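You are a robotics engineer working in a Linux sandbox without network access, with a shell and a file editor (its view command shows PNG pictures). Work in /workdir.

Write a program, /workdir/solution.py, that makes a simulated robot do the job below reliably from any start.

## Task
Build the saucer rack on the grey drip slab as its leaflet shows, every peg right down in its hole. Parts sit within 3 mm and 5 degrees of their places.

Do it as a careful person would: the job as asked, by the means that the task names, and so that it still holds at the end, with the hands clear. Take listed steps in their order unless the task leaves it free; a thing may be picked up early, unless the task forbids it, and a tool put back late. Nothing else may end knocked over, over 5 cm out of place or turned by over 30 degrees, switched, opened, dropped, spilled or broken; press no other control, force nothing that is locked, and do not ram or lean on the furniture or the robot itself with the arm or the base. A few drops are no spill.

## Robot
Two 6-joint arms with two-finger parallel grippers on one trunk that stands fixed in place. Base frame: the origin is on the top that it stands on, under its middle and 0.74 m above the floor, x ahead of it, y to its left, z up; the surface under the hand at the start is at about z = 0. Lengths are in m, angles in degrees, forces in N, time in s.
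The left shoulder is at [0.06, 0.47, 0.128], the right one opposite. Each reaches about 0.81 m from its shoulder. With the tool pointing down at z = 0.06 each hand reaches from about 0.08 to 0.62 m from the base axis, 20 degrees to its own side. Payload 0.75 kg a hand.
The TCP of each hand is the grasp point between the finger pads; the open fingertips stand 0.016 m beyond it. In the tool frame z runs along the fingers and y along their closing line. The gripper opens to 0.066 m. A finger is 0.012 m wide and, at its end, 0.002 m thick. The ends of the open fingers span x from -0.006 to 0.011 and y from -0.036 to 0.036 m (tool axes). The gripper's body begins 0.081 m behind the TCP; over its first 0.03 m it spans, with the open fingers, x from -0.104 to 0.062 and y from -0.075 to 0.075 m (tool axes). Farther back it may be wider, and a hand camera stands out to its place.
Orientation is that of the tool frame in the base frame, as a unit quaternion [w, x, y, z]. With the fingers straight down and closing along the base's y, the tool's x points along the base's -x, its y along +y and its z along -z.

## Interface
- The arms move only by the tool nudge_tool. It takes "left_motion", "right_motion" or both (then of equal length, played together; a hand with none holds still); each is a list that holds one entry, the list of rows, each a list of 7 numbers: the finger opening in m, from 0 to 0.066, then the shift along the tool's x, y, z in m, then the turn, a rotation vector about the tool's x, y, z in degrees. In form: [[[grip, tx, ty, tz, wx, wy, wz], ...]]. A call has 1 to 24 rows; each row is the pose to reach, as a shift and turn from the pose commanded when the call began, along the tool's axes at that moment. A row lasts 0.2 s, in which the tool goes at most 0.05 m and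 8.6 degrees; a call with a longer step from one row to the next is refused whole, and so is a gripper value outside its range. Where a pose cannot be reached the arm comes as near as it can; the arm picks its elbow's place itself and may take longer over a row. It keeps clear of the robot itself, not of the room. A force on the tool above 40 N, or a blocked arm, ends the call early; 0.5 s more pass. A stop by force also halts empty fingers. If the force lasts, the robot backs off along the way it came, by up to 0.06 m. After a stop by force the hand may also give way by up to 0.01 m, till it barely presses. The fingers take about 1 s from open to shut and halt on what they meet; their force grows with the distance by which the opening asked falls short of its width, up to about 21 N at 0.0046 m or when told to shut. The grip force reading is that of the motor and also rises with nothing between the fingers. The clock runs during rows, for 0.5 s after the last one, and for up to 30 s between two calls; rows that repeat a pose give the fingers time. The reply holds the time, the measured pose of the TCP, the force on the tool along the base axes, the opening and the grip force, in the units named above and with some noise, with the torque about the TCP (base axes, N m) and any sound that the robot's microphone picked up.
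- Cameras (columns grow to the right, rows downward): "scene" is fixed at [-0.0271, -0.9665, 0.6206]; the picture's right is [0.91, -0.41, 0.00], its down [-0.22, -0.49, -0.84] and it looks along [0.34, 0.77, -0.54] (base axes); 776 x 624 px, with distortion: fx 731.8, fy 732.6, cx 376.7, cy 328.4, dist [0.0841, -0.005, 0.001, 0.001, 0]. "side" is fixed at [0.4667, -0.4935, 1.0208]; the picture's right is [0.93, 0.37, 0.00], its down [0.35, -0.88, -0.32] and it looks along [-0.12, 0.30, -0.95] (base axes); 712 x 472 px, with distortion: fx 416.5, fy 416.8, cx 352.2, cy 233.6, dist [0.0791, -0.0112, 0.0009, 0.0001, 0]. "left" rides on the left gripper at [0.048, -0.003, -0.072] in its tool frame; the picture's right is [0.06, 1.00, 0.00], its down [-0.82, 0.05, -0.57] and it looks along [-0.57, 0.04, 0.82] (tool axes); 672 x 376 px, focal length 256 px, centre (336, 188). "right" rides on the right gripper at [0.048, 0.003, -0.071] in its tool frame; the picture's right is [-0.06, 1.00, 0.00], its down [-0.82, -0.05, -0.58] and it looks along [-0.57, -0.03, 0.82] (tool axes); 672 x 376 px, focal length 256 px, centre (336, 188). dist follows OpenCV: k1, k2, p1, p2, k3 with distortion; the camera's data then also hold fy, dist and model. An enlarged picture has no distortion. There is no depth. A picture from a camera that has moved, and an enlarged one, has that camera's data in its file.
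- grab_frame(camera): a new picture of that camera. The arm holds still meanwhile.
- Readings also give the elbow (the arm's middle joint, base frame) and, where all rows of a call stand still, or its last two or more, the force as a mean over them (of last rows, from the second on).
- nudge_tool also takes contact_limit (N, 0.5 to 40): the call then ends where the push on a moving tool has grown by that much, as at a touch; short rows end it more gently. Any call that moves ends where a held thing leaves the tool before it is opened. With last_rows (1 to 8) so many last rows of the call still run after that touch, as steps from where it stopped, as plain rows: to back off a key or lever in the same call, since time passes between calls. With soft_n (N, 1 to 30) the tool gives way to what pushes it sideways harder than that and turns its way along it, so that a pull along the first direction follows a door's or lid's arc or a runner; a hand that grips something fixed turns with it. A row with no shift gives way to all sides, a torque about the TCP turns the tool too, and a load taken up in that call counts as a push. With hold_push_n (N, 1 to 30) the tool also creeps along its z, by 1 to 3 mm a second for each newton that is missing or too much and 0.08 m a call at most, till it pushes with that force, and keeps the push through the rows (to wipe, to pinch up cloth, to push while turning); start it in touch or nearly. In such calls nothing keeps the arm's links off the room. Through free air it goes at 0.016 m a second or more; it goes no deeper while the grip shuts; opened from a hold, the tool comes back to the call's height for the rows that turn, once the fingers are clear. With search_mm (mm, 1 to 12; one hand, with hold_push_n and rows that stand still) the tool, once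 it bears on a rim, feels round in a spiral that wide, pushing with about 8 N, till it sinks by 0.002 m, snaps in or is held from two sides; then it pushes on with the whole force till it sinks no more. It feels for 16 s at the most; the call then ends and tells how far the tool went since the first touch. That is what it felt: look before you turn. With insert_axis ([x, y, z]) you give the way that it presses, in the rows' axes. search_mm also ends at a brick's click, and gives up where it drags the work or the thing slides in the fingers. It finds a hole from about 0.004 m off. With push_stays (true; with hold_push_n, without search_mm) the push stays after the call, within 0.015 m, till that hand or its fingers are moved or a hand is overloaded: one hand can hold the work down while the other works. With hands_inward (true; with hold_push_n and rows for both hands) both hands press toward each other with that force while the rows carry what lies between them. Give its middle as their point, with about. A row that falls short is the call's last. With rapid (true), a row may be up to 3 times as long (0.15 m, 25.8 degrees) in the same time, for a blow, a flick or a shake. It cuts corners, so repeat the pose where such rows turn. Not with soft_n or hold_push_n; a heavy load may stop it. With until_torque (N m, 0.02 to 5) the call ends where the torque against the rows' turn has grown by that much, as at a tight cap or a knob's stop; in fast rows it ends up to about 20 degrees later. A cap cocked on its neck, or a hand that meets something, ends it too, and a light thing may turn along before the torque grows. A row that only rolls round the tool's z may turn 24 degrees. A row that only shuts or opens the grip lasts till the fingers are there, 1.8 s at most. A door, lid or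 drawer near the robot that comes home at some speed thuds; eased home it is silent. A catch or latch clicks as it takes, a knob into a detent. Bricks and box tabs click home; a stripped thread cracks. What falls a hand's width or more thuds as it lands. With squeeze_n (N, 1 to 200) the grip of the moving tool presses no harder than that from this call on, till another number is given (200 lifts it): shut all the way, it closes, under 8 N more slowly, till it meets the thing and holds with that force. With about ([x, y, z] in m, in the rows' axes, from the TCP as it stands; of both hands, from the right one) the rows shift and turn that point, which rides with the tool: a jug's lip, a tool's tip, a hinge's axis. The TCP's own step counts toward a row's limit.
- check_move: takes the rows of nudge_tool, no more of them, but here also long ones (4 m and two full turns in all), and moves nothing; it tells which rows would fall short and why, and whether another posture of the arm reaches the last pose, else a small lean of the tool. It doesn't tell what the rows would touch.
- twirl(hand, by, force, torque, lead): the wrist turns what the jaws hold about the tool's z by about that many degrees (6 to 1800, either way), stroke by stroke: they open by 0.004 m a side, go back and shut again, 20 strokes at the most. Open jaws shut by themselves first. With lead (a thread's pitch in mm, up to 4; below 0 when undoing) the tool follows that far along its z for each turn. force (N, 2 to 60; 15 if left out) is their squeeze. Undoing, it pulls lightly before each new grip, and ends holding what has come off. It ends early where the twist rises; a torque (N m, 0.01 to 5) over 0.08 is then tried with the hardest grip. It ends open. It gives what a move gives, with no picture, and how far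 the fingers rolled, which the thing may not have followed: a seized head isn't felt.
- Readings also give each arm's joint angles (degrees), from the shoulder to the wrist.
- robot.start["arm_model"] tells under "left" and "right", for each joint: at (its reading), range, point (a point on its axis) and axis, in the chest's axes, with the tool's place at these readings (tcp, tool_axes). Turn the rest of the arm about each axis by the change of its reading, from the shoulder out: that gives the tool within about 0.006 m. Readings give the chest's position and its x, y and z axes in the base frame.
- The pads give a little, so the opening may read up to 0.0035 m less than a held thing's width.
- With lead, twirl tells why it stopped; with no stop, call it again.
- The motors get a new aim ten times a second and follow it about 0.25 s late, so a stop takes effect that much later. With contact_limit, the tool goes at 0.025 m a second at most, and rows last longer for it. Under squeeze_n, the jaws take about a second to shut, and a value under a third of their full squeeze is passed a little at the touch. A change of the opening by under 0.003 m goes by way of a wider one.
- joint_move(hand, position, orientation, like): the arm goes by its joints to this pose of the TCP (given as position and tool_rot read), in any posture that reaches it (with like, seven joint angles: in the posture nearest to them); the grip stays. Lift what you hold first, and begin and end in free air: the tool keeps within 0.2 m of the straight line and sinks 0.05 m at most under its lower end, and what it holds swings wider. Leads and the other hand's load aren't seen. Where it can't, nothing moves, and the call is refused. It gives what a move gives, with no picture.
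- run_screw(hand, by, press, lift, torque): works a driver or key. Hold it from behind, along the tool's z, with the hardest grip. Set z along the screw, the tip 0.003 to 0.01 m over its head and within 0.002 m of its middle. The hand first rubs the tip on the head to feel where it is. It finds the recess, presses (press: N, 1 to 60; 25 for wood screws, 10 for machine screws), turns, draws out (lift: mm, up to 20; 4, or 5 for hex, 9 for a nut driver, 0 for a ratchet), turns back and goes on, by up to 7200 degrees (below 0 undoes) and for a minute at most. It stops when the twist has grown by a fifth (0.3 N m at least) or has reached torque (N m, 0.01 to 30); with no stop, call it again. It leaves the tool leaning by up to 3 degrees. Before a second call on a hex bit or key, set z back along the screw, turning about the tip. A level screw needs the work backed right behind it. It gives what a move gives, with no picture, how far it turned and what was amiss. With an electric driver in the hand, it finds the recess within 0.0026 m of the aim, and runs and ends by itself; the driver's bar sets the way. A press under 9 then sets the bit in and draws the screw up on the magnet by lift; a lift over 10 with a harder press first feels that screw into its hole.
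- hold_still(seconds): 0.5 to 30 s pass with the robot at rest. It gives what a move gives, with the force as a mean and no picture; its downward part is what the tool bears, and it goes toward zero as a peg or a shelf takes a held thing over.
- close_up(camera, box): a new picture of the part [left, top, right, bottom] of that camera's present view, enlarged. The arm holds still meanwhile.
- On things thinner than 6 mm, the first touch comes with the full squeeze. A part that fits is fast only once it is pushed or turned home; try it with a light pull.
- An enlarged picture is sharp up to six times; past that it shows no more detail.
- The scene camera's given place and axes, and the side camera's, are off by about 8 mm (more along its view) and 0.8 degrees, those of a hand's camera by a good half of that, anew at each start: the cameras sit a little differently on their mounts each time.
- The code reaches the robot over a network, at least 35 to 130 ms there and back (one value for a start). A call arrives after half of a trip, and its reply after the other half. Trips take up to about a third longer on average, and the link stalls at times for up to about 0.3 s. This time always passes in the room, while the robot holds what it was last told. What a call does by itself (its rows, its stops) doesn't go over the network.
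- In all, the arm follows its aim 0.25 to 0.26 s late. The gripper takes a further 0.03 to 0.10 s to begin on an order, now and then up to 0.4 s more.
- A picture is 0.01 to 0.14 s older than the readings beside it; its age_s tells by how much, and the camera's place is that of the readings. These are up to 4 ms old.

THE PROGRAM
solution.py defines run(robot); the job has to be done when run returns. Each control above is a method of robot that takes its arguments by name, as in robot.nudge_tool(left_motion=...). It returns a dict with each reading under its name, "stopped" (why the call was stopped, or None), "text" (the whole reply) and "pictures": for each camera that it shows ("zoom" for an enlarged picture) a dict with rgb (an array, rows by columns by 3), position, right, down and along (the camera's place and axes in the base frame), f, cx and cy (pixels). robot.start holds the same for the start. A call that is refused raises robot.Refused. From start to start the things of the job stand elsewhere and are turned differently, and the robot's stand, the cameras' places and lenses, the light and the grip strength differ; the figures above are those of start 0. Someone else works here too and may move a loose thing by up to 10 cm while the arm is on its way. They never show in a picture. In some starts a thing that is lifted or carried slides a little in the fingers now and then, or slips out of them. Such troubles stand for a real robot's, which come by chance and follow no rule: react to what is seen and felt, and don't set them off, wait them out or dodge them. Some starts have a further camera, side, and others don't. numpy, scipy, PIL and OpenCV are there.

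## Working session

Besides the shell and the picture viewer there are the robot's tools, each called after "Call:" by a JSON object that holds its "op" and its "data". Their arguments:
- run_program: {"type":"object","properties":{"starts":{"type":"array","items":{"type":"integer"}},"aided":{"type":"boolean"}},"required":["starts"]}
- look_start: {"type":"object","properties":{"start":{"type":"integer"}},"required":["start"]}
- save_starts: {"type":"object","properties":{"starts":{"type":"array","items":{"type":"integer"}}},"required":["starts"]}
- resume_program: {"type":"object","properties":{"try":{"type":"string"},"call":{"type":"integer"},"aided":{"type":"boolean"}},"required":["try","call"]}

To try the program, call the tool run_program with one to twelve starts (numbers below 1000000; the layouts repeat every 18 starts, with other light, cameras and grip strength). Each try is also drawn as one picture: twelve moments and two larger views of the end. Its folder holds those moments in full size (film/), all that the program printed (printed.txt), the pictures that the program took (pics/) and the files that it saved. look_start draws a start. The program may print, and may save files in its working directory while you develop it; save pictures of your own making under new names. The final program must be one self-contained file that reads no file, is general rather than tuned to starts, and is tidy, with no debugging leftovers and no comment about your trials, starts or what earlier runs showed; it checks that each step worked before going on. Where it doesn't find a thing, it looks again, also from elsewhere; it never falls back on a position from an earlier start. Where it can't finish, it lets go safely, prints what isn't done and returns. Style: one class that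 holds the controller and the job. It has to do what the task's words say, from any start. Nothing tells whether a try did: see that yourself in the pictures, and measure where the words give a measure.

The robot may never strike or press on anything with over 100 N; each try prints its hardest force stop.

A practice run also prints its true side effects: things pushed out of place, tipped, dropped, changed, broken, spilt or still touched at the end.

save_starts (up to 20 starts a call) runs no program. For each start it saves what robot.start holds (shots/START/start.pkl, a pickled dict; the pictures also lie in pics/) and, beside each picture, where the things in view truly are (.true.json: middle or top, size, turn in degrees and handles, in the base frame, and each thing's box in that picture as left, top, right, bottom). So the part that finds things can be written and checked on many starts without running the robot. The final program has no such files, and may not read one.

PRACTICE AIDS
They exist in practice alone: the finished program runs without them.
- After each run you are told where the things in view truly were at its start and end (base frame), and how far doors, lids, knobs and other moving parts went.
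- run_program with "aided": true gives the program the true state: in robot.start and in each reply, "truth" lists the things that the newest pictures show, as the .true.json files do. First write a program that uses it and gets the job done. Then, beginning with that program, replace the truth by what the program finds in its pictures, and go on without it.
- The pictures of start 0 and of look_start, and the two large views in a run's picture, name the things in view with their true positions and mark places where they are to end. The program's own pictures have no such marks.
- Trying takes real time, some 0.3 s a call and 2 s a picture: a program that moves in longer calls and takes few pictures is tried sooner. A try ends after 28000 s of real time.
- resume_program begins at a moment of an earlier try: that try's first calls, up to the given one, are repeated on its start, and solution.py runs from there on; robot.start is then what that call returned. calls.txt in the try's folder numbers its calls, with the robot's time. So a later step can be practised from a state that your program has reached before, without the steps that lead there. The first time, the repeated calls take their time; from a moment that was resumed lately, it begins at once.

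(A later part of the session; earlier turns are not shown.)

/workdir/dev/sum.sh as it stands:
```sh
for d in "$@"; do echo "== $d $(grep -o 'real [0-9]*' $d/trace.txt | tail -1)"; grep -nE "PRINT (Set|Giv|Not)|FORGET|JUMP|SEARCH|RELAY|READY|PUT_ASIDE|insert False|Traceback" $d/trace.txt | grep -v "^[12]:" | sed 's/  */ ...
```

Call:
{"op": "run_program", "data": {"starts": [144,145,147,148,150,152,153,154,156,157,160,161], "aided": true}}

```text
start 144: the program ran to its end; ended at 809 s after 507 calls; force stops 0; side effects: none; picture: runs/016_start144/film.png
truly, at the start (base frame, m): peg rail middle [0.382, -0.193, 0.009], turned 85.0 degrees; peg rail middle [0.45, -0.235, 0.009], turned 88.0 degrees; tall peg middle [0.34, 0.071, 0.062], turned 102.0 degrees; tall peg middle [0.392, 0.036, 0.062], turned 102.0 degrees; short peg middle [0.21, 0.044, 0.041], turned 102.0 degrees; short peg middle [0.305, 0.018, 0.041], turned 102.0 degrees; short peg middle [0.219, 0.0, 0.041], turned 102.0 degrees; short peg middle [0.296, 0.062, 0.041], turned 102.0 degrees; short peg middle [0.349, 0.027, 0.041], turned 102.0 degrees; short peg middle [0.383, 0.08, 0.041], turned 102.0 degrees; tall peg middle [0.253, 0.053, 0.062], turned 102.0 degrees; tall peg middle [0.262, 0.009, 0.062], turned 102.0 degrees; handle bar middle [0.372, -0.427, 0.006], turned 66.0 degrees; handle bar middle [0.498, -0.523, 0.006], turned -20.0 degrees; teaspoon holder middle [0.152, -0.276, 0.04], turned -16.0 degrees; peg holder middle [0.301, 0.04, 0.011], turned -78.0 degrees
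truly, at the end (base frame, m): peg rail middle [0.241, -0.163, 0.021], turned 90.0 degrees; peg rail middle [0.321, -0.164, 0.021], turned 90.0 degrees; tall peg middle [0.24, -0.083, 0.068], turned 45.0 degrees; tall peg middle [0.242, -0.243, 0.068], turned 45.0 degrees; short peg middle [0.322, -0.204, 0.047], turned 61.0 degrees; short peg middle [0.321, -0.124, 0.047], turned 60.0 degrees; short peg middle [0.321, -0.164, 0.047], turned 60.0 degrees; short peg middle [0.242, -0.163, 0.047], turned 90.0 degrees; short peg middle [0.241, -0.124, 0.047], turned 45.0 degrees; short peg middle [0.242, -0.203, 0.047], turned 1.0 degrees; tall peg middle [0.321, -0.243, 0.068], turned 14.0 degrees; tall peg middle [0.322, -0.083, 0.068], turned 30.0 degrees; handle bar middle [0.281, -0.083, 0.118], turned 0.0 degrees; handle bar middle [0.281, -0.243, 0.118], turned -1.0 degrees; teaspoon holder middle [0.28, -0.318, 0.052], turned -34.0 degrees; gas ring middle [0.346, 0.46, 0.042], turned -90.0 degrees
The rack is built.

start 145: the simulator could not run this start; take another

start 147: the program ran to its end; ended at 752 s after 481 calls; force stops 0; side effects: none; picture: runs/016_start147/film.png
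truly, at the start (base frame, m): peg rail middle [0.377, -0.16, 0.009], turned -93.0 degrees; peg rail middle [0.467, -0.089, 0.009], turned 84.0 degrees; tall peg middle [0.305, 0.09, 0.062], turned 107.0 degrees; tall peg middle [0.361, 0.061, 0.062], turned 107.0 degrees; short peg middle [0.18, 0.05, 0.041], turned 107.0 degrees; short peg middle [0.277, 0.034, 0.041], turned 107.0 degrees; short peg middle [0.193, 0.008, 0.041], turned 107.0 degrees; short peg middle [0.263, 0.076, 0.041], turned 107.0 degrees; short peg middle [0.319, 0.048, 0.041], turned 107.0 degrees; short peg middle [0.347, 0.103, 0.041], turned 107.0 degrees; tall peg middle [0.221, 0.063, 0.062], turned 107.0 degrees; tall peg middle [0.235, 0.021, 0.062], turned 107.0 degrees; handle bar middle [0.438, -0.377, 0.006], turned -176.0 degrees; handle bar middle [0.395, -0.448, 0.006], turned -146.0 degrees; teaspoon holder middle [0.228, -0.488, 0.04], turned 54.0 degrees; peg holder middle [0.27, 0.055, 0.011], turned -73.0 degrees
truly, at the end (base frame, m): peg rail middle [0.24, -0.164, 0.021], turned -90.0 degrees; peg rail middle [0.321, -0.164, 0.021], turned 90.0 degrees; tall peg middle [0.241, -0.243, 0.068], turned 46.0 degrees; tall peg middle [0.24, -0.084, 0.068], turned 45.0 degrees; short peg middle [0.32, -0.204, 0.047], turned 61.0 degrees; short peg middle [0.321, -0.124, 0.047], turned 60.0 degrees; short peg middle [0.32, -0.164, 0.047], turned 60.0 degrees; short peg middle [0.241, -0.164, 0.047], turned 92.0 degrees; short peg middle [0.241, -0.124, 0.047], turned 45.0 degrees; short peg middle [0.24, -0.204, 0.047], turned 91.0 degrees; tall peg middle [0.32, -0.244, 0.068], turned 30.0 degrees; tall peg middle [0.321, -0.083, 0.068], turned 30.0 degrees; handle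 bar middle [0.281, -0.084, 0.118], turned -180.0 degrees; handle bar middle [0.281, -0.244, 0.118], turned 180.0 degrees; teaspoon holder middle [0.281, -0.319, 0.052], turned 100.0 degrees; gas ring middle [0.346, 0.46, 0.042], turned -90.0 degrees
The rack is built.

start 148: the program ran to its end; ended at 802 s after 513 calls; force stops 0; side effects: none; picture: runs/016_start148/film.png
truly, at the start (base frame, m): peg rail middle [0.18, -0.322, 0.009], turned 96.0 degrees; peg rail middle [0.425, -0.157, 0.009], turned 58.0 degrees; tall peg middle [0.375, 0.093, 0.062], turned 89.0 degrees; tall peg middle [0.418, 0.047, 0.062], turned 89.0 degrees; short peg middle [0.243, 0.096, 0.041], turned 89.0 degrees; short peg middle [0.33, 0.05, 0.041], turned 89.0 degrees; short peg middle [0.242, 0.052, 0.041], turned 89.0 degrees; short peg middle [0.331, 0.094, 0.041], turned 89.0 degrees; short peg middle [0.374, 0.049, 0.041], turned 89.0 degrees; short peg middle [0.419, 0.091, 0.041], turned 89.0 degrees; tall peg middle [0.287, 0.095, 0.062], turned 89.0 degrees; tall peg middle [0.286, 0.051, 0.062], turned 89.0 degrees; handle bar middle [0.31, -0.433, 0.006], turned -108.0 degrees; handle bar middle [0.414, -0.345, 0.006], turned -132.0 degrees; teaspoon holder middle [0.154, -0.114, 0.04], turned 129.0 degrees; gas ring middle [0.346, 0.46, 0.042], turned -90.0 degrees
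truly, at the end (base frame, m): peg rail middle [0.321, -0.164, 0.021], turned 90.0 degrees; peg rail middle [0.241, -0.164, 0.021], turned 90.0 degrees; tall peg middle [0.241, -0.244, 0.068], turned 32.0 degrees; tall peg middle [0.242, -0.084, 0.068], turned 30.0 degrees; short peg middle [0.321, -0.165, 0.047], turned 45.0 degrees; short peg middle [0.321, -0.205, 0.047], turned 1.0 degrees; short peg middle [0.321, -0.125, 0.047], turned 60.0 degrees; short peg middle [0.242, -0.164, 0.047], turned 15.0 degrees; short peg middle [0.242, -0.124, 0.047], turned 31.0 degrees; short peg middle [0.241, -0.204, 0.047], turned 49.0 degrees; tall peg middle [0.32, -0.244, 0.068], turned 15.0 degrees; tall peg middle [0.321, -0.084, 0.068], turned 15.0 degrees; handle bar middle [0.281, -0.243, 0.118], turned -180.0 degrees; handle bar middle [0.282, -0.084, 0.118], turned -180.0 degrees; teaspoon holder middle [0.28, -0.317, 0.052], turned 104.0 degrees; gas ring middle [0.346, 0.46, 0.042], turned -90.0 degrees
The rack is built.

start 150: the program ran to its end; ended at 754 s after 500 calls; force stops 0; side effects: none; picture: runs/016_start150/film.png
truly, at the start (base frame, m): peg rail middle [0.378, -0.177, 0.009], turned 91.0 degrees; peg rail middle [0.424, -0.201, 0.009], turned 90.0 degrees; tall peg middle [0.287, 0.082, 0.062], turned 93.0 degrees; tall peg middle [0.333, 0.04, 0.062], turned 93.0 degrees; short peg middle [0.155, 0.076, 0.041], turned 93.0 degrees; short peg middle [0.245, 0.036, 0.041], turned 93.0 degrees; short peg middle [0.157, 0.032, 0.041], turned 93.0 degrees; short peg middle [0.243, 0.08, 0.041], turned 93.0 degrees; short peg middle [0.289, 0.038, 0.041], turned 93.0 degrees; short peg middle [0.331, 0.084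, 0.041], turned 93.0 degrees; tall peg middle [0.199, 0.078, 0.062], turned 93.0 degrees; tall peg middle [0.201, 0.034, 0.062], turned 93.0 degrees; handle bar middle [0.34, -0.502, 0.006], turned -12.0 degrees; handle bar middle [0.221, -0.455, 0.006], turned 73.0 degrees; teaspoon holder middle [0.34, -0.432, 0.04], turned 174.0 degrees; peg holder middle [0.244, 0.058, 0.011], turned -87.0 degrees
truly, at the end (base frame, m): peg rail middle [0.241, -0.163, 0.021], turned 90.0 degrees; peg rail middle [0.321, -0.163, 0.021], turned 90.0 degrees; tall peg middle [0.241, -0.243, 0.068], turned 32.0 degrees; tall peg middle [0.321, -0.243, 0.068], turned 31.0 degrees; short peg middle [0.321, -0.204, 0.047], turned 61.0 degrees; short peg middle [0.321, -0.124, 0.047], turned 59.0 degrees; short peg middle [0.321, -0.164, 0.047], turned 60.0 degrees; short peg middle [0.241, -0.164, 0.047], turned 91.0 degrees; short peg middle [0.242, -0.124, 0.047], turned 0.0 degrees; short peg middle [0.241, -0.203, 0.047], turned 1.0 degrees; tall peg middle [0.241, -0.083, 0.068], turned -76.0 degrees; tall peg middle [0.322, -0.083, 0.068], turned 15.0 degrees; handle bar middle [0.281, -0.243, 0.118], turned 0.0 degrees; handle bar middle [0.282, -0.083, 0.118], turned 0.0 degrees; teaspoon holder middle [0.28, -0.318, 0.052], turned -156.0 degrees; gas ring middle [0.346, 0.46, 0.042], turned -90.0 degrees
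The rack is built.

start 152: the program ran to its end; ended at 735 s after 494 calls; force stops 0; side effects: none; picture: runs/016_start152/film.png
truly, at the start (base frame, m): peg rail middle [0.397, -0.188, 0.009], turned 91.0 degrees; peg rail middle [0.462, -0.305, 0.009], turned -95.0 degrees; tall peg middle [0.36, 0.059, 0.062], turned 74.0 degrees; tall peg middle [0.39, 0.004, 0.062], turned 74.0 degrees; short peg middle [0.234, 0.097, 0.041], turned 74.0 degrees; short peg middle [0.305, 0.029, 0.041], turned 74.0 degrees; short peg middle [0.221, 0.054, 0.041], turned 74.0 degrees; short peg middle [0.318, 0.072, 0.041], turned 74.0 degrees; short peg middle [0.348, 0.017, 0.041], turned 74.0 degrees; short peg middle [0.402, 0.047, 0.041], turned 74.0 degrees; tall peg middle [0.276, 0.084, 0.062], turned 74.0 degrees; tall peg middle [0.263, 0.042, 0.062], turned 74.0 degrees; handle bar middle [0.234, -0.457, 0.006], turned -176.0 degrees; handle bar middle [0.325, -0.397, 0.006], turned 170.0 degrees; teaspoon holder middle [0.458, -0.483, 0.04], turned 154.0 degrees; peg holder middle [0.312, 0.05, 0.011], turned -106.0 degrees
truly, at the end (base frame, m): peg rail middle [0.24, -0.163, 0.021], turned 90.0 degrees; peg rail middle [0.322, -0.165, 0.021], turned -90.0 degrees; tall peg middle [0.24, -0.243, 0.068], turned 16.0 degrees; tall peg middle [0.322, -0.244, 0.068], turned 14.0 degrees; short peg middle [0.241, -0.124, 0.047], turned 45.0 degrees; short peg middle [0.321, -0.124, 0.047], turned 61.0 degrees; short peg middle [0.321, -0.164, 0.047], turned 60.0 degrees; short peg middle [0.241, -0.164, 0.047], turned 0.0 degrees; short peg middle [0.322, -0.204, 0.047], turned -1.0 degrees; short peg middle [0.241, -0.204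, 0.047], turned 1.0 degrees; tall peg middle [0.24, -0.083, 0.068], turned 1.0 degrees; tall peg middle [0.321, -0.084, 0.068], turned -1.0 degrees; handle bar middle [0.281, -0.243, 0.118], turned 179.0 degrees; handle bar middle [0.281, -0.084, 0.118], turned 180.0 degrees; teaspoon holder middle [0.282, -0.317, 0.052], turned -162.0 degrees; gas ring middle [0.346, 0.46, 0.042], turned -90.0 degrees
The rack is built.

start 153: the program ran to its end; ended at 748 s after 488 calls; force stops 0; side effects: none; picture: runs/016_start153/film.png
truly, at the start (base frame, m): peg rail middle [0.379, -0.197, 0.009], turned 94.0 degrees; peg rail middle [0.465, -0.197, 0.009], turned 95.0 degrees; tall peg middle [0.37, 0.046, 0.062], turned 85.0 degrees; tall peg middle [0.41, -0.002, 0.062], turned 85.0 degrees; short peg middle [0.239, 0.059, 0.041], turned 85.0 degrees; short peg middle [0.322, 0.007, 0.041], turned 85.0 degrees; short peg middle [0.234, 0.015, 0.041], turned 85.0 degrees; short peg middle [0.326, 0.05, 0.041], turned 85.0 degrees; short peg middle [0.366, 0.002, 0.041], turned 85.0 degrees; short peg middle [0.414, 0.042, 0.041], turned 85.0 degrees; tall peg middle [0.282, 0.055, 0.062], turned 85.0 degrees; tall peg middle [0.278, 0.011, 0.062], turned 85.0 degrees; handle bar middle [0.417, -0.487, 0.006], turned 165.0 degrees; handle bar middle [0.2, -0.462, 0.006], turned -132.0 degrees; teaspoon holder middle [0.438, -0.409, 0.04], turned -68.0 degrees; peg holder middle [0.324, 0.028, 0.011], turned -95.0 degrees
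truly, at the end (base frame, m): peg rail middle [0.242, -0.163, 0.021], turned 90.0 degrees; peg rail middle [0.321, -0.163, 0.021], turned 90.0 degrees; tall peg middle [0.241, -0.243, 0.068], turned 48.0 degrees; tall peg middle [0.32, -0.243, 0.068], turned 30.0 degrees; short peg middle [0.321, -0.204, 0.047], turned 83.0 degrees; short peg middle [0.322, -0.123, 0.047], turned 60.0 degrees; short peg middle [0.321, -0.163, 0.047], turned 60.0 degrees; short peg middle [0.241, -0.163, 0.047], turned 112.0 degrees; short peg middle [0.241, -0.124, 0.047], turned 0.0 degrees; short peg middle [0.242, -0.203, 0.047], turned 1.0 degrees; tall peg middle [0.241, -0.084, 0.068], turned 16.0 degrees; tall peg middle [0.321, -0.083, 0.068], turned 15.0 degrees; handle bar middle [0.281, -0.243, 0.118], turned 0.0 degrees; handle bar middle [0.281, -0.083, 0.118], turned -180.0 degrees; teaspoon holder middle [0.28, -0.318, 0.052], turned -38.0 degrees; gas ring middle [0.346, 0.46, 0.042], turned -90.0 degrees
The rack is built.

start 154: the program ran to its end; ended at 789 s after 503 calls; force stops 0; side effects: none; picture: runs/016_start154/film.png
truly, at the start (base frame, m): peg rail middle [0.157, -0.124, 0.009], turned -96.0 degrees; peg rail middle [0.44, -0.226, 0.009], turned 96.0 degrees; tall peg middle [0.369, 0.097, 0.062], turned 111.0 degrees; tall peg middle [0.426, 0.072, 0.062], turned 111.0 degrees; short peg middle [0.246, 0.05, 0.041], turned 111.0 degrees; short peg middle [0.344, 0.04, 0.041], turned 111.0 degrees; short peg middle [0.261, 0.009, 0.041], turned 111.0 degrees; short peg middle [0.328, 0.081, 0.041], turned 111.0 degrees; short peg middle [0.385, 0.056, 0.041], turned 111.0 degrees; short peg middle [0.41, 0.113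, 0.041], turned 111.0 degrees; tall peg middle [0.287, 0.066, 0.062], turned 111.0 degrees; tall peg middle [0.303, 0.025, 0.062], turned 111.0 degrees; handle bar middle [0.432, -0.391, 0.006], turned -175.0 degrees; handle bar middle [0.414, -0.484, 0.006], turned -158.0 degrees; teaspoon holder middle [0.241, -0.457, 0.04], turned 87.0 degrees; peg holder middle [0.336, 0.061, 0.011], turned -69.0 degrees
truly, at the end (base frame, m): peg rail middle [0.241, -0.164, 0.021], turned -90.0 degrees; peg rail middle [0.32, -0.164, 0.021], turned 90.0 degrees; tall peg middle [0.24, -0.084, 0.068], turned 45.0 degrees; tall peg middle [0.241, -0.244, 0.068], turned 62.0 degrees; short peg middle [0.321, -0.164, 0.047], turned 60.0 degrees; short peg middle [0.321, -0.204, 0.047], turned 90.0 degrees; short peg middle [0.321, -0.124, 0.047], turned 60.0 degrees; short peg middle [0.241, -0.164, 0.047], turned 15.0 degrees; short peg middle [0.241, -0.124, 0.047], turned 61.0 degrees; short peg middle [0.242, -0.204, 0.047], turned 135.0 degrees; tall peg middle [0.32, -0.244, 0.068], turned 44.0 degrees; tall peg middle [0.32, -0.084, 0.068], turned 45.0 degrees; handle bar middle [0.28, -0.084, 0.118], turned 180.0 degrees; handle bar middle [0.281, -0.244, 0.118], turned -180.0 degrees; teaspoon holder middle [0.28, -0.319, 0.052], turned 132.0 degrees; gas ring middle [0.346, 0.46, 0.042], turned -90.0 degrees
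The rack is built.

start 156: the program ran to its end; ended at 906 s after 552 calls; force stops 0; side effects: none; picture: runs/016_start156/film.png
truly, at the start (base frame, m): peg rail middle [0.401, -0.242, 0.009], turned 87.0 degrees; peg rail middle [0.463, -0.2, 0.009], turned 90.0 degrees; tall peg middle [0.339, 0.093, 0.062], turned 107.0 degrees; tall peg middle [0.393, 0.063, 0.062], turned 107.0 degrees; short peg middle [0.212, 0.054, 0.041], turned 107.0 degrees; short peg middle [0.309, 0.038, 0.041], turned 107.0 degrees; short peg middle [0.225, 0.012, 0.041], turned 107.0 degrees; short peg middle [0.296, 0.08, 0.041], turned 107.0 degrees; short peg middle [0.351, 0.051, 0.041], turned 107.0 degrees; short peg middle [0.381, 0.106, 0.041], turned 107.0 degrees; tall peg middle [0.254, 0.067, 0.062], turned 107.0 degrees; tall peg middle [0.267, 0.025, 0.062], turned 107.0 degrees; handle bar middle [0.231, -0.424, 0.006], turned 130.0 degrees; handle bar middle [0.581, -0.434, 0.006], turned 37.0 degrees; teaspoon holder middle [0.36, -0.443, 0.04], turned -159.0 degrees; peg holder middle [0.303, 0.059, 0.011], turned -73.0 degrees
truly, at the end (base frame, m): peg rail middle [0.241, -0.163, 0.021], turned 90.0 degrees; peg rail middle [0.321, -0.163, 0.021], turned 90.0 degrees; tall peg middle [0.24, -0.084, 0.068], turned 45.0 degrees; tall peg middle [0.241, -0.243, 0.068], turned 46.0 degrees; short peg middle [0.321, -0.204, 0.047], turned 60.0 degrees; short peg middle [0.321, -0.124, 0.047], turned 60.0 degrees; short peg middle [0.321, -0.164, 0.047], turned 61.0 degrees; short peg middle [0.241, -0.164, 0.047], turned 75.0 degrees; short peg middle [0.241, -0.124, 0.047], turned 45.0 degrees; short peg middle [0.241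, -0.203, 0.047], turned 61.0 degrees; tall peg middle [0.321, -0.243, 0.068], turned 45.0 degrees; tall peg middle [0.321, -0.083, 0.068], turned 45.0 degrees; handle bar middle [0.28, -0.084, 0.118], turned 180.0 degrees; handle bar middle [0.281, -0.243, 0.118], turned 180.0 degrees; teaspoon holder middle [0.281, -0.319, 0.052], turned -102.0 degrees; gas ring middle [0.346, 0.46, 0.042], turned -90.0 degrees
The rack is built.

start 157: the program ran to its end; ended at 928 s after 594 calls; force stops 0; side effects: none; picture: runs/016_start157/film.png
truly, at the start (base frame, m): peg rail middle [0.112, -0.16, 0.009], turned -51.0 degrees; peg rail middle [0.407, -0.253, 0.009], turned 80.0 degrees; tall peg middle [0.431, 0.078, 0.062], turned 79.0 degrees; tall peg middle [0.466, 0.027, 0.062], turned 79.0 degrees; short peg middle [0.301, 0.103, 0.041], turned 79.0 degrees; short peg middle [0.379, 0.043, 0.041], turned 79.0 degrees; short peg middle [0.293, 0.06, 0.041], turned 79.0 degrees; short peg middle [0.388, 0.087, 0.041], turned 79.0 degrees; short peg middle [0.423, 0.035, 0.041], turned 79.0 degrees; short peg middle [0.474, 0.07, 0.041], turned 79.0 degrees; tall peg middle [0.344, 0.095, 0.062], turned 79.0 degrees; tall peg middle [0.336, 0.052, 0.062], turned 79.0 degrees; handle bar middle [0.361, -0.465, 0.006], turned 155.0 degrees; handle bar middle [0.46, -0.461, 0.006], turned -113.0 degrees; teaspoon holder middle [0.117, -0.322, 0.04], turned 143.0 degrees; peg holder middle [0.383, 0.065, 0.011], turned -101.0 degrees
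truly, at the end (base frame, m): peg rail middle [0.241, -0.165, 0.021], turned -90.0 degrees; peg rail middle [0.321, -0.163, 0.021], turned 90.0 degrees; tall peg middle [0.241, -0.245, 0.068], turned 31.0 degrees; tall peg middle [0.24, -0.084, 0.068], turned 31.0 degrees; short peg middle [0.24, -0.124, 0.047], turned 30.0 degrees; short peg middle [0.322, -0.204, 0.047], turned 0.0 degrees; short peg middle [0.321, -0.124, 0.047], turned 45.0 degrees; short peg middle [0.24, -0.164, 0.047], turned -15.0 degrees; short peg middle [0.321, -0.164, 0.047], turned 30.0 degrees; short peg middle [0.241, -0.204, 0.047], turned -15.0 degrees; tall peg middle [0.32, -0.243, 0.068], turned 15.0 degrees; tall peg middle [0.321, -0.084, 0.068], turned 15.0 degrees; handle bar middle [0.28, -0.084, 0.118], turned -179.0 degrees; handle bar middle [0.281, -0.244, 0.118], turned -179.0 degrees; teaspoon holder middle [0.28, -0.319, 0.052], turned 83.0 degrees; gas ring middle [0.346, 0.46, 0.042], turned -90.0 degrees
The rack is built.

start 160: the program ran to its end; ended at 802 s after 523 calls; force stops 0; side effects: none; picture: runs/016_start160/film.png
truly, at the start (base frame, m): peg rail middle [0.413, -0.382, 0.009], turned -95.0 degrees; peg rail middle [0.472, -0.232, 0.009], turned 94.0 degrees; tall peg middle [0.399, 0.024, 0.062], turned 85.0 degrees; tall peg middle [0.439, -0.024, 0.062], turned 85.0 degrees; short peg middle [0.267, 0.036, 0.041], turned 85.0 degrees; short peg middle [0.351, -0.016, 0.041], turned 85.0 degrees; short peg middle [0.263, -0.008, 0.041], turned 85.0 degrees; short peg middle [0.355, 0.028, 0.041], turned 85.0 degrees; short peg middle [0.395, -0.02, 0.041], turned 85.0 degrees; short peg middle [0.443,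 0.02, 0.041], turned 85.0 degrees; tall peg middle [0.311, 0.032, 0.062], turned 85.0 degrees; tall peg middle [0.307, -0.012, 0.062], turned 85.0 degrees; handle bar middle [0.139, -0.292, 0.006], turned 74.0 degrees; handle bar middle [0.39, -0.555, 0.006], turned 13.0 degrees; teaspoon holder middle [0.273, -0.498, 0.04], turned 156.0 degrees; gas ring middle [0.346, 0.41, 0.042], turned -90.0 degrees
truly, at the end (base frame, m): peg rail middle [0.321, -0.215, 0.021], turned -90.0 degrees; peg rail middle [0.242, -0.215, 0.021], turned 90.0 degrees; tall peg middle [0.241, -0.134, 0.068], turned 30.0 degrees; tall peg middle [0.242, -0.294, 0.068], turned 30.0 degrees; short peg middle [0.321, -0.254, 0.047], turned 60.0 degrees; short peg middle [0.321, -0.174, 0.047], turned 60.0 degrees; short peg middle [0.321, -0.214, 0.047], turned 60.0 degrees; short peg middle [0.241, -0.214, 0.047], turned 91.0 degrees; short peg middle [0.241, -0.174, 0.047], turned 22.0 degrees; short peg middle [0.241, -0.254, 0.047], turned 1.0 degrees; tall peg middle [0.321, -0.294, 0.068], turned 15.0 degrees; tall peg middle [0.321, -0.134, 0.068], turned 15.0 degrees; handle bar middle [0.282, -0.134, 0.118], turned 0.0 degrees; handle bar middle [0.282, -0.294, 0.118], turned 0.0 degrees; teaspoon holder middle [0.28, -0.368, 0.052], turned -159.0 degrees; gas ring middle [0.346, 0.41, 0.042], turned -90.0 degrees
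The rack is built.

start 161: the program ran to its end; ended at 817 s after 500 calls; force stops 0; side effects: none; picture: runs/016_start161/film.png
truly, at the start (base frame, m): peg rail middle [0.393, -0.261, 0.009], turned -96.0 degrees; peg rail middle [0.467, -0.266, 0.009], turned -104.0 degrees; tall peg middle [0.25, -0.026, 0.062], turned 103.0 degrees; tall peg middle [0.303, -0.059, 0.062], turned 103.0 degrees; short peg middle [0.121, -0.056, 0.041], turned 103.0 degrees; short peg middle [0.217, -0.079, 0.041], turned 103.0 degrees; short peg middle [0.131, -0.099, 0.041], turned 103.0 degrees; short peg middle [0.207, -0.036, 0.041], turned 103.0 degrees; short peg middle [0.26, -0.069, 0.041], turned 103.0 degrees; short peg middle [0.293, -0.016, 0.041], turned 103.0 degrees; tall peg middle [0.164, -0.046, 0.062], turned 103.0 degrees; tall peg middle [0.174, -0.089, 0.062], turned 103.0 degrees; handle bar middle [0.432, -0.438, 0.006], turned -24.0 degrees; handle bar middle [0.262, -0.512, 0.006], turned 13.0 degrees; teaspoon holder middle [0.55, -0.583, 0.04], turned 171.0 degrees; burner crown middle [0.456, 0.525, 0.011], turned -20.0 degrees
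truly, at the end (base frame, m): peg rail middle [0.241, -0.263, 0.021], turned -90.0 degrees; peg rail middle [0.321, -0.264, 0.021], turned -90.0 degrees; tall peg middle [0.241, -0.183, 0.068], turned 30.0 degrees; tall peg middle [0.321, -0.183, 0.068], turned 45.0 degrees; short peg middle [0.241, -0.304, 0.047], turned 165.0 degrees; short peg middle [0.321, -0.224, 0.047], turned 60.0 degrees; short peg middle [0.321, -0.304, 0.047], turned 60.0 degrees; short peg middle [0.321, -0.264, 0.047], turned 60.0 degrees; short peg middle [0.242, -0.224, 0.047], turned 45.0 degrees; short peg middle [0.241, -0.264, 0.047], turned 0.0 degrees; tall peg middle [0.241, -0.343, 0.068], turned 30.0 degrees; tall peg middle [0.321, -0.343, 0.068], turned 54.0 degrees; handle bar middle [0.281, -0.183, 0.118], turned 0.0 degrees; handle bar middle [0.282, -0.344, 0.118], turned 0.0 degrees; teaspoon holder middle [0.281, -0.417, 0.052], turned -175.0 degrees; burner crown middle [0.456, 0.525, 0.011], turned -20.0 degrees
The rack is built.
```

```bash
cd /workdir; ls -d runs/016*; N=16 bash dev/sum.sh $(ls -d runs/016_* | while read d; do [ -f $d/trace.txt ] && echo $d; done); python3 dev/push1.py 016 | head -8
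```

```text
runs/016_start144
runs/016_start147
runs/016_start148
runs/016_start150
runs/016_start152
runs/016_start153
runs/016_start154
runs/016_start156
runs/016_start157
runs/016_start160
runs/016_start161
== runs/016_start144 real 1083
47: 45.7 c25 FORGET cup#10 [478.8 -500.0 0.0]
48: 45.7 c25 FORGET bar#12 [163.7 -260.1 -0.0]
575: 558.6 c358 slip gain 5.3 [-6.0 -0.0 23.0 0.0 -14.0 0.0] JUMP
== runs/016_start147 real 1040
510: 519.2 c342 slip gain 7.4 [-6.0 0.0 24.0 0.0 -14.0 -0.0] JUMP
== runs/016_start148 real 1102
361: 349.0 c227 RELAY real 527
373: 355.1 c228 READY_LEFT real 532
565: 570.3 c374 slip gain 15.8 [-2.0 -0.0 23.0 0.0 -14.0 0.0] JUMP
604: 612.2 c403 slip gain 13.6 [-2.0 0.0 24.0 -0.0 -14.0 0.0] JUMP
== runs/016_start150 real 1034
180: 171.6 c101 insert False [-0.2 -0.3] feet [0.0 0.6 15.5]
491: 479.4 c328 insert False [-0.3 -0.2] feet [1.3 1.1 17.4]
688: 708.0 c478 slip gain 5.6 [-0.0 -0.0 1.0 0.0 0.0 0.0] JUMP
== runs/016_start152 real 1006
267: 258.1 c166 insert False [-0.2 -0.3] feet [2.3 1.7 18.1]
== runs/016_start153 real 1004
576: 570.1 c389 PRINT Setback: the right arm was stopped: out of reach.
== runs/016_start154 real 1064
361: 363.5 c236 RELAY real 517
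373: 369.4 c237 READY_LEFT real 522
560: 582.1 c378 slip gain 5.9 [6.0 0.0 17.0 -0.0 -6.0 0.0] JUMP
== runs/016_start156 real 1159
371: 384.6 c242 RELAY real 534
383: 390.4 c243 READY_LEFT real 538
709: 777.8 c490 FORGET cup#10 [366.2 -444.4 -0.1]
711: 777.8 c490 PRINT Setback: the cup is not where it should be.
714: 783.9 c493 SEARCH real 1039
== runs/016_start157 real 1223
361: 369.5 c240 RELAY real 512
373: 375.4 c241 READY_LEFT real 516
551: 586.6 c380 insert False [-0.3 -0.2] feet [2.0 1.0 16.9]
662: 709.0 c466 insert False [-0.2 -0.3] feet [2.8 2.6 17.6]
721: 774.8 c509 insert False [-0.2 -0.3] feet [2.7 2.4 11.0 1.7 1.9 11.5]
== runs/016_start160 real 1081
395: 394.6 c256 slip gain 21.2 [0.0 -0.0 4.0 0.0 -1.0 -0.0] JUMP
536: 539.6 c360 insert False [-0.2 -0.3] feet [0.5 0.9 16.9]
560: 563.5 c378 insert False [-0.5 -0.9] feet [1.1 2.7 18.0]
== runs/016_start161 real 1068
106: 105.9 c51 FORGET rail#9 [456.9 -254.8 -0.0]
108: 105.9 c51 PRINT Setback: the rail is not where it should be.
111: 112.0 c54 SEARCH real 185
ok first | pre rad tan z | push rad tan z | F | feet rad tan | n tall
114
[ 1.    0.95 -0.44  0.01 -0.01 -0.17  0.01  0.23  1.66  0.43 -0.18  3.87  0.39]
[0.   0.22 0.48 0.43 0.69 0.48 0.43 0.83 0.52 0.55 0.51 2.32 0.49]
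7
[ 0.    0.86 -0.27  0.05 -0.14  2.46 -0.45  5.04  8.69  2.13 -0.13  4.71  0.71]
[0.   0.35 0.31 0.27 0.63 1.22 0.4  0.51 2.92 1.06 0.35 1.58 0.45]
[[ 0.    1.   -0.74  0.33 -0.9   0.6   0.2   4.2   2.5   0.48  0.36  5.    0.  ]
```

```bash
cd /workdir; ls; ls runs | tail -30
```

```text
ba.py
ba2.py
build.py
cams.pkl
cams2.pkl
cases
core.py
dev
exp_base.py
fing.pkl
fing.py
kfit.py
kfit2.py
kin.py
leaf.py
ov.py
ov2.py
pics
runs
shots
solution.py
src
src_v1
start0
stiff.py
vis.py
013_start90
013_start94
013_start97
014_start108
014_start110
014_start113
014_start116
014_start119
014_start122
014_start123
014_start125
015_start126
015_start128
015_start131
015_start134
015_start137
015_start140
015_start141
015_start143
016_start144
016_start147
016_start148
016_start150
016_start152
016_start153
016_start154
016_start156
016_start157
016_start160
016_start161
```

```bash
cd /workdir; cat build.py; wc -l src/*.py; sed -n 560,600p runs/016_start153/trace.txt
```

```text
import glob,sys
src=[open(f).read().rstrip('\n') for f in sorted(glob.glob('/workdir/src/*.py'))]
out=''
for s in src: out+=s+('\n\n' if False else '\n') if not out else ('\n' if s.startswith('    ') else '\n\n')+s+'\n'
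open('/workdir/core.py','w').write(out)
for f in sys.argv[1:]: out+='\n\n'+open('/workdir/'+f).read()
open('/workdir/solution.py','w').write(out)
print(len(out.split('\n')),'lines')
   791 src/a_base.py
   216 src/b_class.py
   183 src/c_see.py
   268 src/d_find.py
   199 src/e_plan.py
   327 src/f_job.py
  1984 total
 553.3 c378       slip gain 0.2 [-0.0 0.0 1.0 0.0 0.0 0.0] 
 553.3 c379      look156 zoom HELD 0.92/143 d[-0.6 -0.0 0.0 -0.0 0.4 -0.0] sd[0.4 0.1 0.2 0.1 0.3 0.8]
 553.3 c379    insert True [-0.2 -0.3] feet [0.5 0.5 0.3]
 556.1 c380      PUSH z100 err [0.8 0.4 3.9] [0.4 -0.1 -0.0] F [2.2 2.7 0.9] gap 8.6
 557.7 c381      grip 0.022 gap 21.6 0.1
 559.7 c382      go z149 err [-0.7 1.8 2.9] [0.8 -0.1 0.2] F [-0.6 -0.3 -2.3] gap 21.6
 559.7 c383      look157  
 559.7 c383    plan right bar#11 slab#5 2.41
 559.7 c383    plan right bar#12 slab#5 0.84
 559.7 c383  PICK right bar#12 [195.1 -462.3 -0.0] pitch -18 [0.0 0.0 7.5] yaw 0 cost 0.8 real 792
 562.1 c384      grip 0.0297 gap 29.6 0.1
 566.6 c385      travel right [198.7 -458.4 62.6] err [-0.2 1.6 -0.9] gap 29.6
 566.6 c386      look158  
 568.6 c387      go z48 err [0.8 1.4 0.4] [0.2 -0.1 -0.0] F [-0.5 -0.3 2.2] gap 29.6
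 568.6 c388      look159  
 570.1 c389    !! go_straight the right arm was stopped: out of reach
 570.1 c389  PRINT Setback: the right arm was stopped: out of reach.
 570.1 c389  RECOVER real 802
 571.7 c390  RECOVER real 803
 575.6 c392    plan right bar#11 slab#5 2.42
 575.6 c392    plan right bar#12 slab#5 1.87
 575.6 c392  PICK right bar#12 [195.1 -462.3 -0.1] pitch -10 [15.0 0.0 7.5] yaw 0 cost 1.9 real 806
 578.4 c393      travel right [207.8 -448.3 62.9] err [-1.2 -0.2 -0.4] gap 29.6
 578.4 c394      look160  
 580.4 c395      go z48 err [-0.4 -1.1 -0.5] [-0.2 0.0 0.0] F [0.1 1.1 2.1] gap 29.6
 580.4 c396      look161  
 582.7 c397      go z18 err [0.0 -0.2 -0.4] [0.0 -0.1 0.3] F [0.4 0.1 3.2] gap 29.6
 584.2 c398      grip 0.0 gap 16.9 20.3
 586.4 c399      go z51 err [1.5 -0.0 -0.8] [-0.1 -0.3 0.1] F [1.8 -1.5 -5.0] gap 17.2
 586.4 c400      look162  HELD 0.94/70 d[1.1 -0.0 -2.2 -0.0 -9.9 0.4] sd[0.3 0.2 0.5 0.9 0.4 0.2]; bar#11 0.00/17 d[0.1 -0.3 0.1]
 586.4 c400       slip gain 0.0 [0.0 0.0 -0.0 0.0 0.0 0.0] 
 586.4 c400  PLACE right bar slab#5 [275.5 -84.0 112.1]
 591.8 c401      travel right [295.0 -28.3 174.7] err [3.9 -1.7 -4.7] gap 17.2
 591.8 c402      look163  HELD 0.09/66 d[-0.0 0.0 0.0 0.0 0.0 -0.0] sd[0.3 0.2 0.6 0.9 0.5 0.2]
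 591.8 c402      look163  HELD 0.88/97 d[4.1 -0.3 -6.6 -1.0 -27.4 0.5] sd[0.2 0.3 0.2 1.2 0.3 0.1]
 591.8 c402       slip gain 0.0 [0.0 0.0 0.0 0.0 0.0 0.0] 
 597.2 c403      go z152 err [-1.6 2.0 -1.8] [-0.2 0.0 0.3] F [0.8 0.9 1.3] gap 16.9
 597.2 c404      look164  HELD 0.89/107 d[-0.0 0.3 -0.8 0.2 -2.0 -0.9] sd[0.2 0.2 0.2 1.0 0.3 0.1]
 597.2 c404       slip gain 0.0 [0.0 -0.0 0.0 0.0 0.0 0.0] 
 599.7 c405      go z145 err [1.3 0.3 -8.2] [-0.7 0.6 -0.6] F [7.0 6.2 0.0] gap 16.9
 601.7 c406      go z145 err [0.8 0.3 0.1] [0.1 -0.0 0.0] F [0.7 -0.1 -1.9] gap 16.9
```

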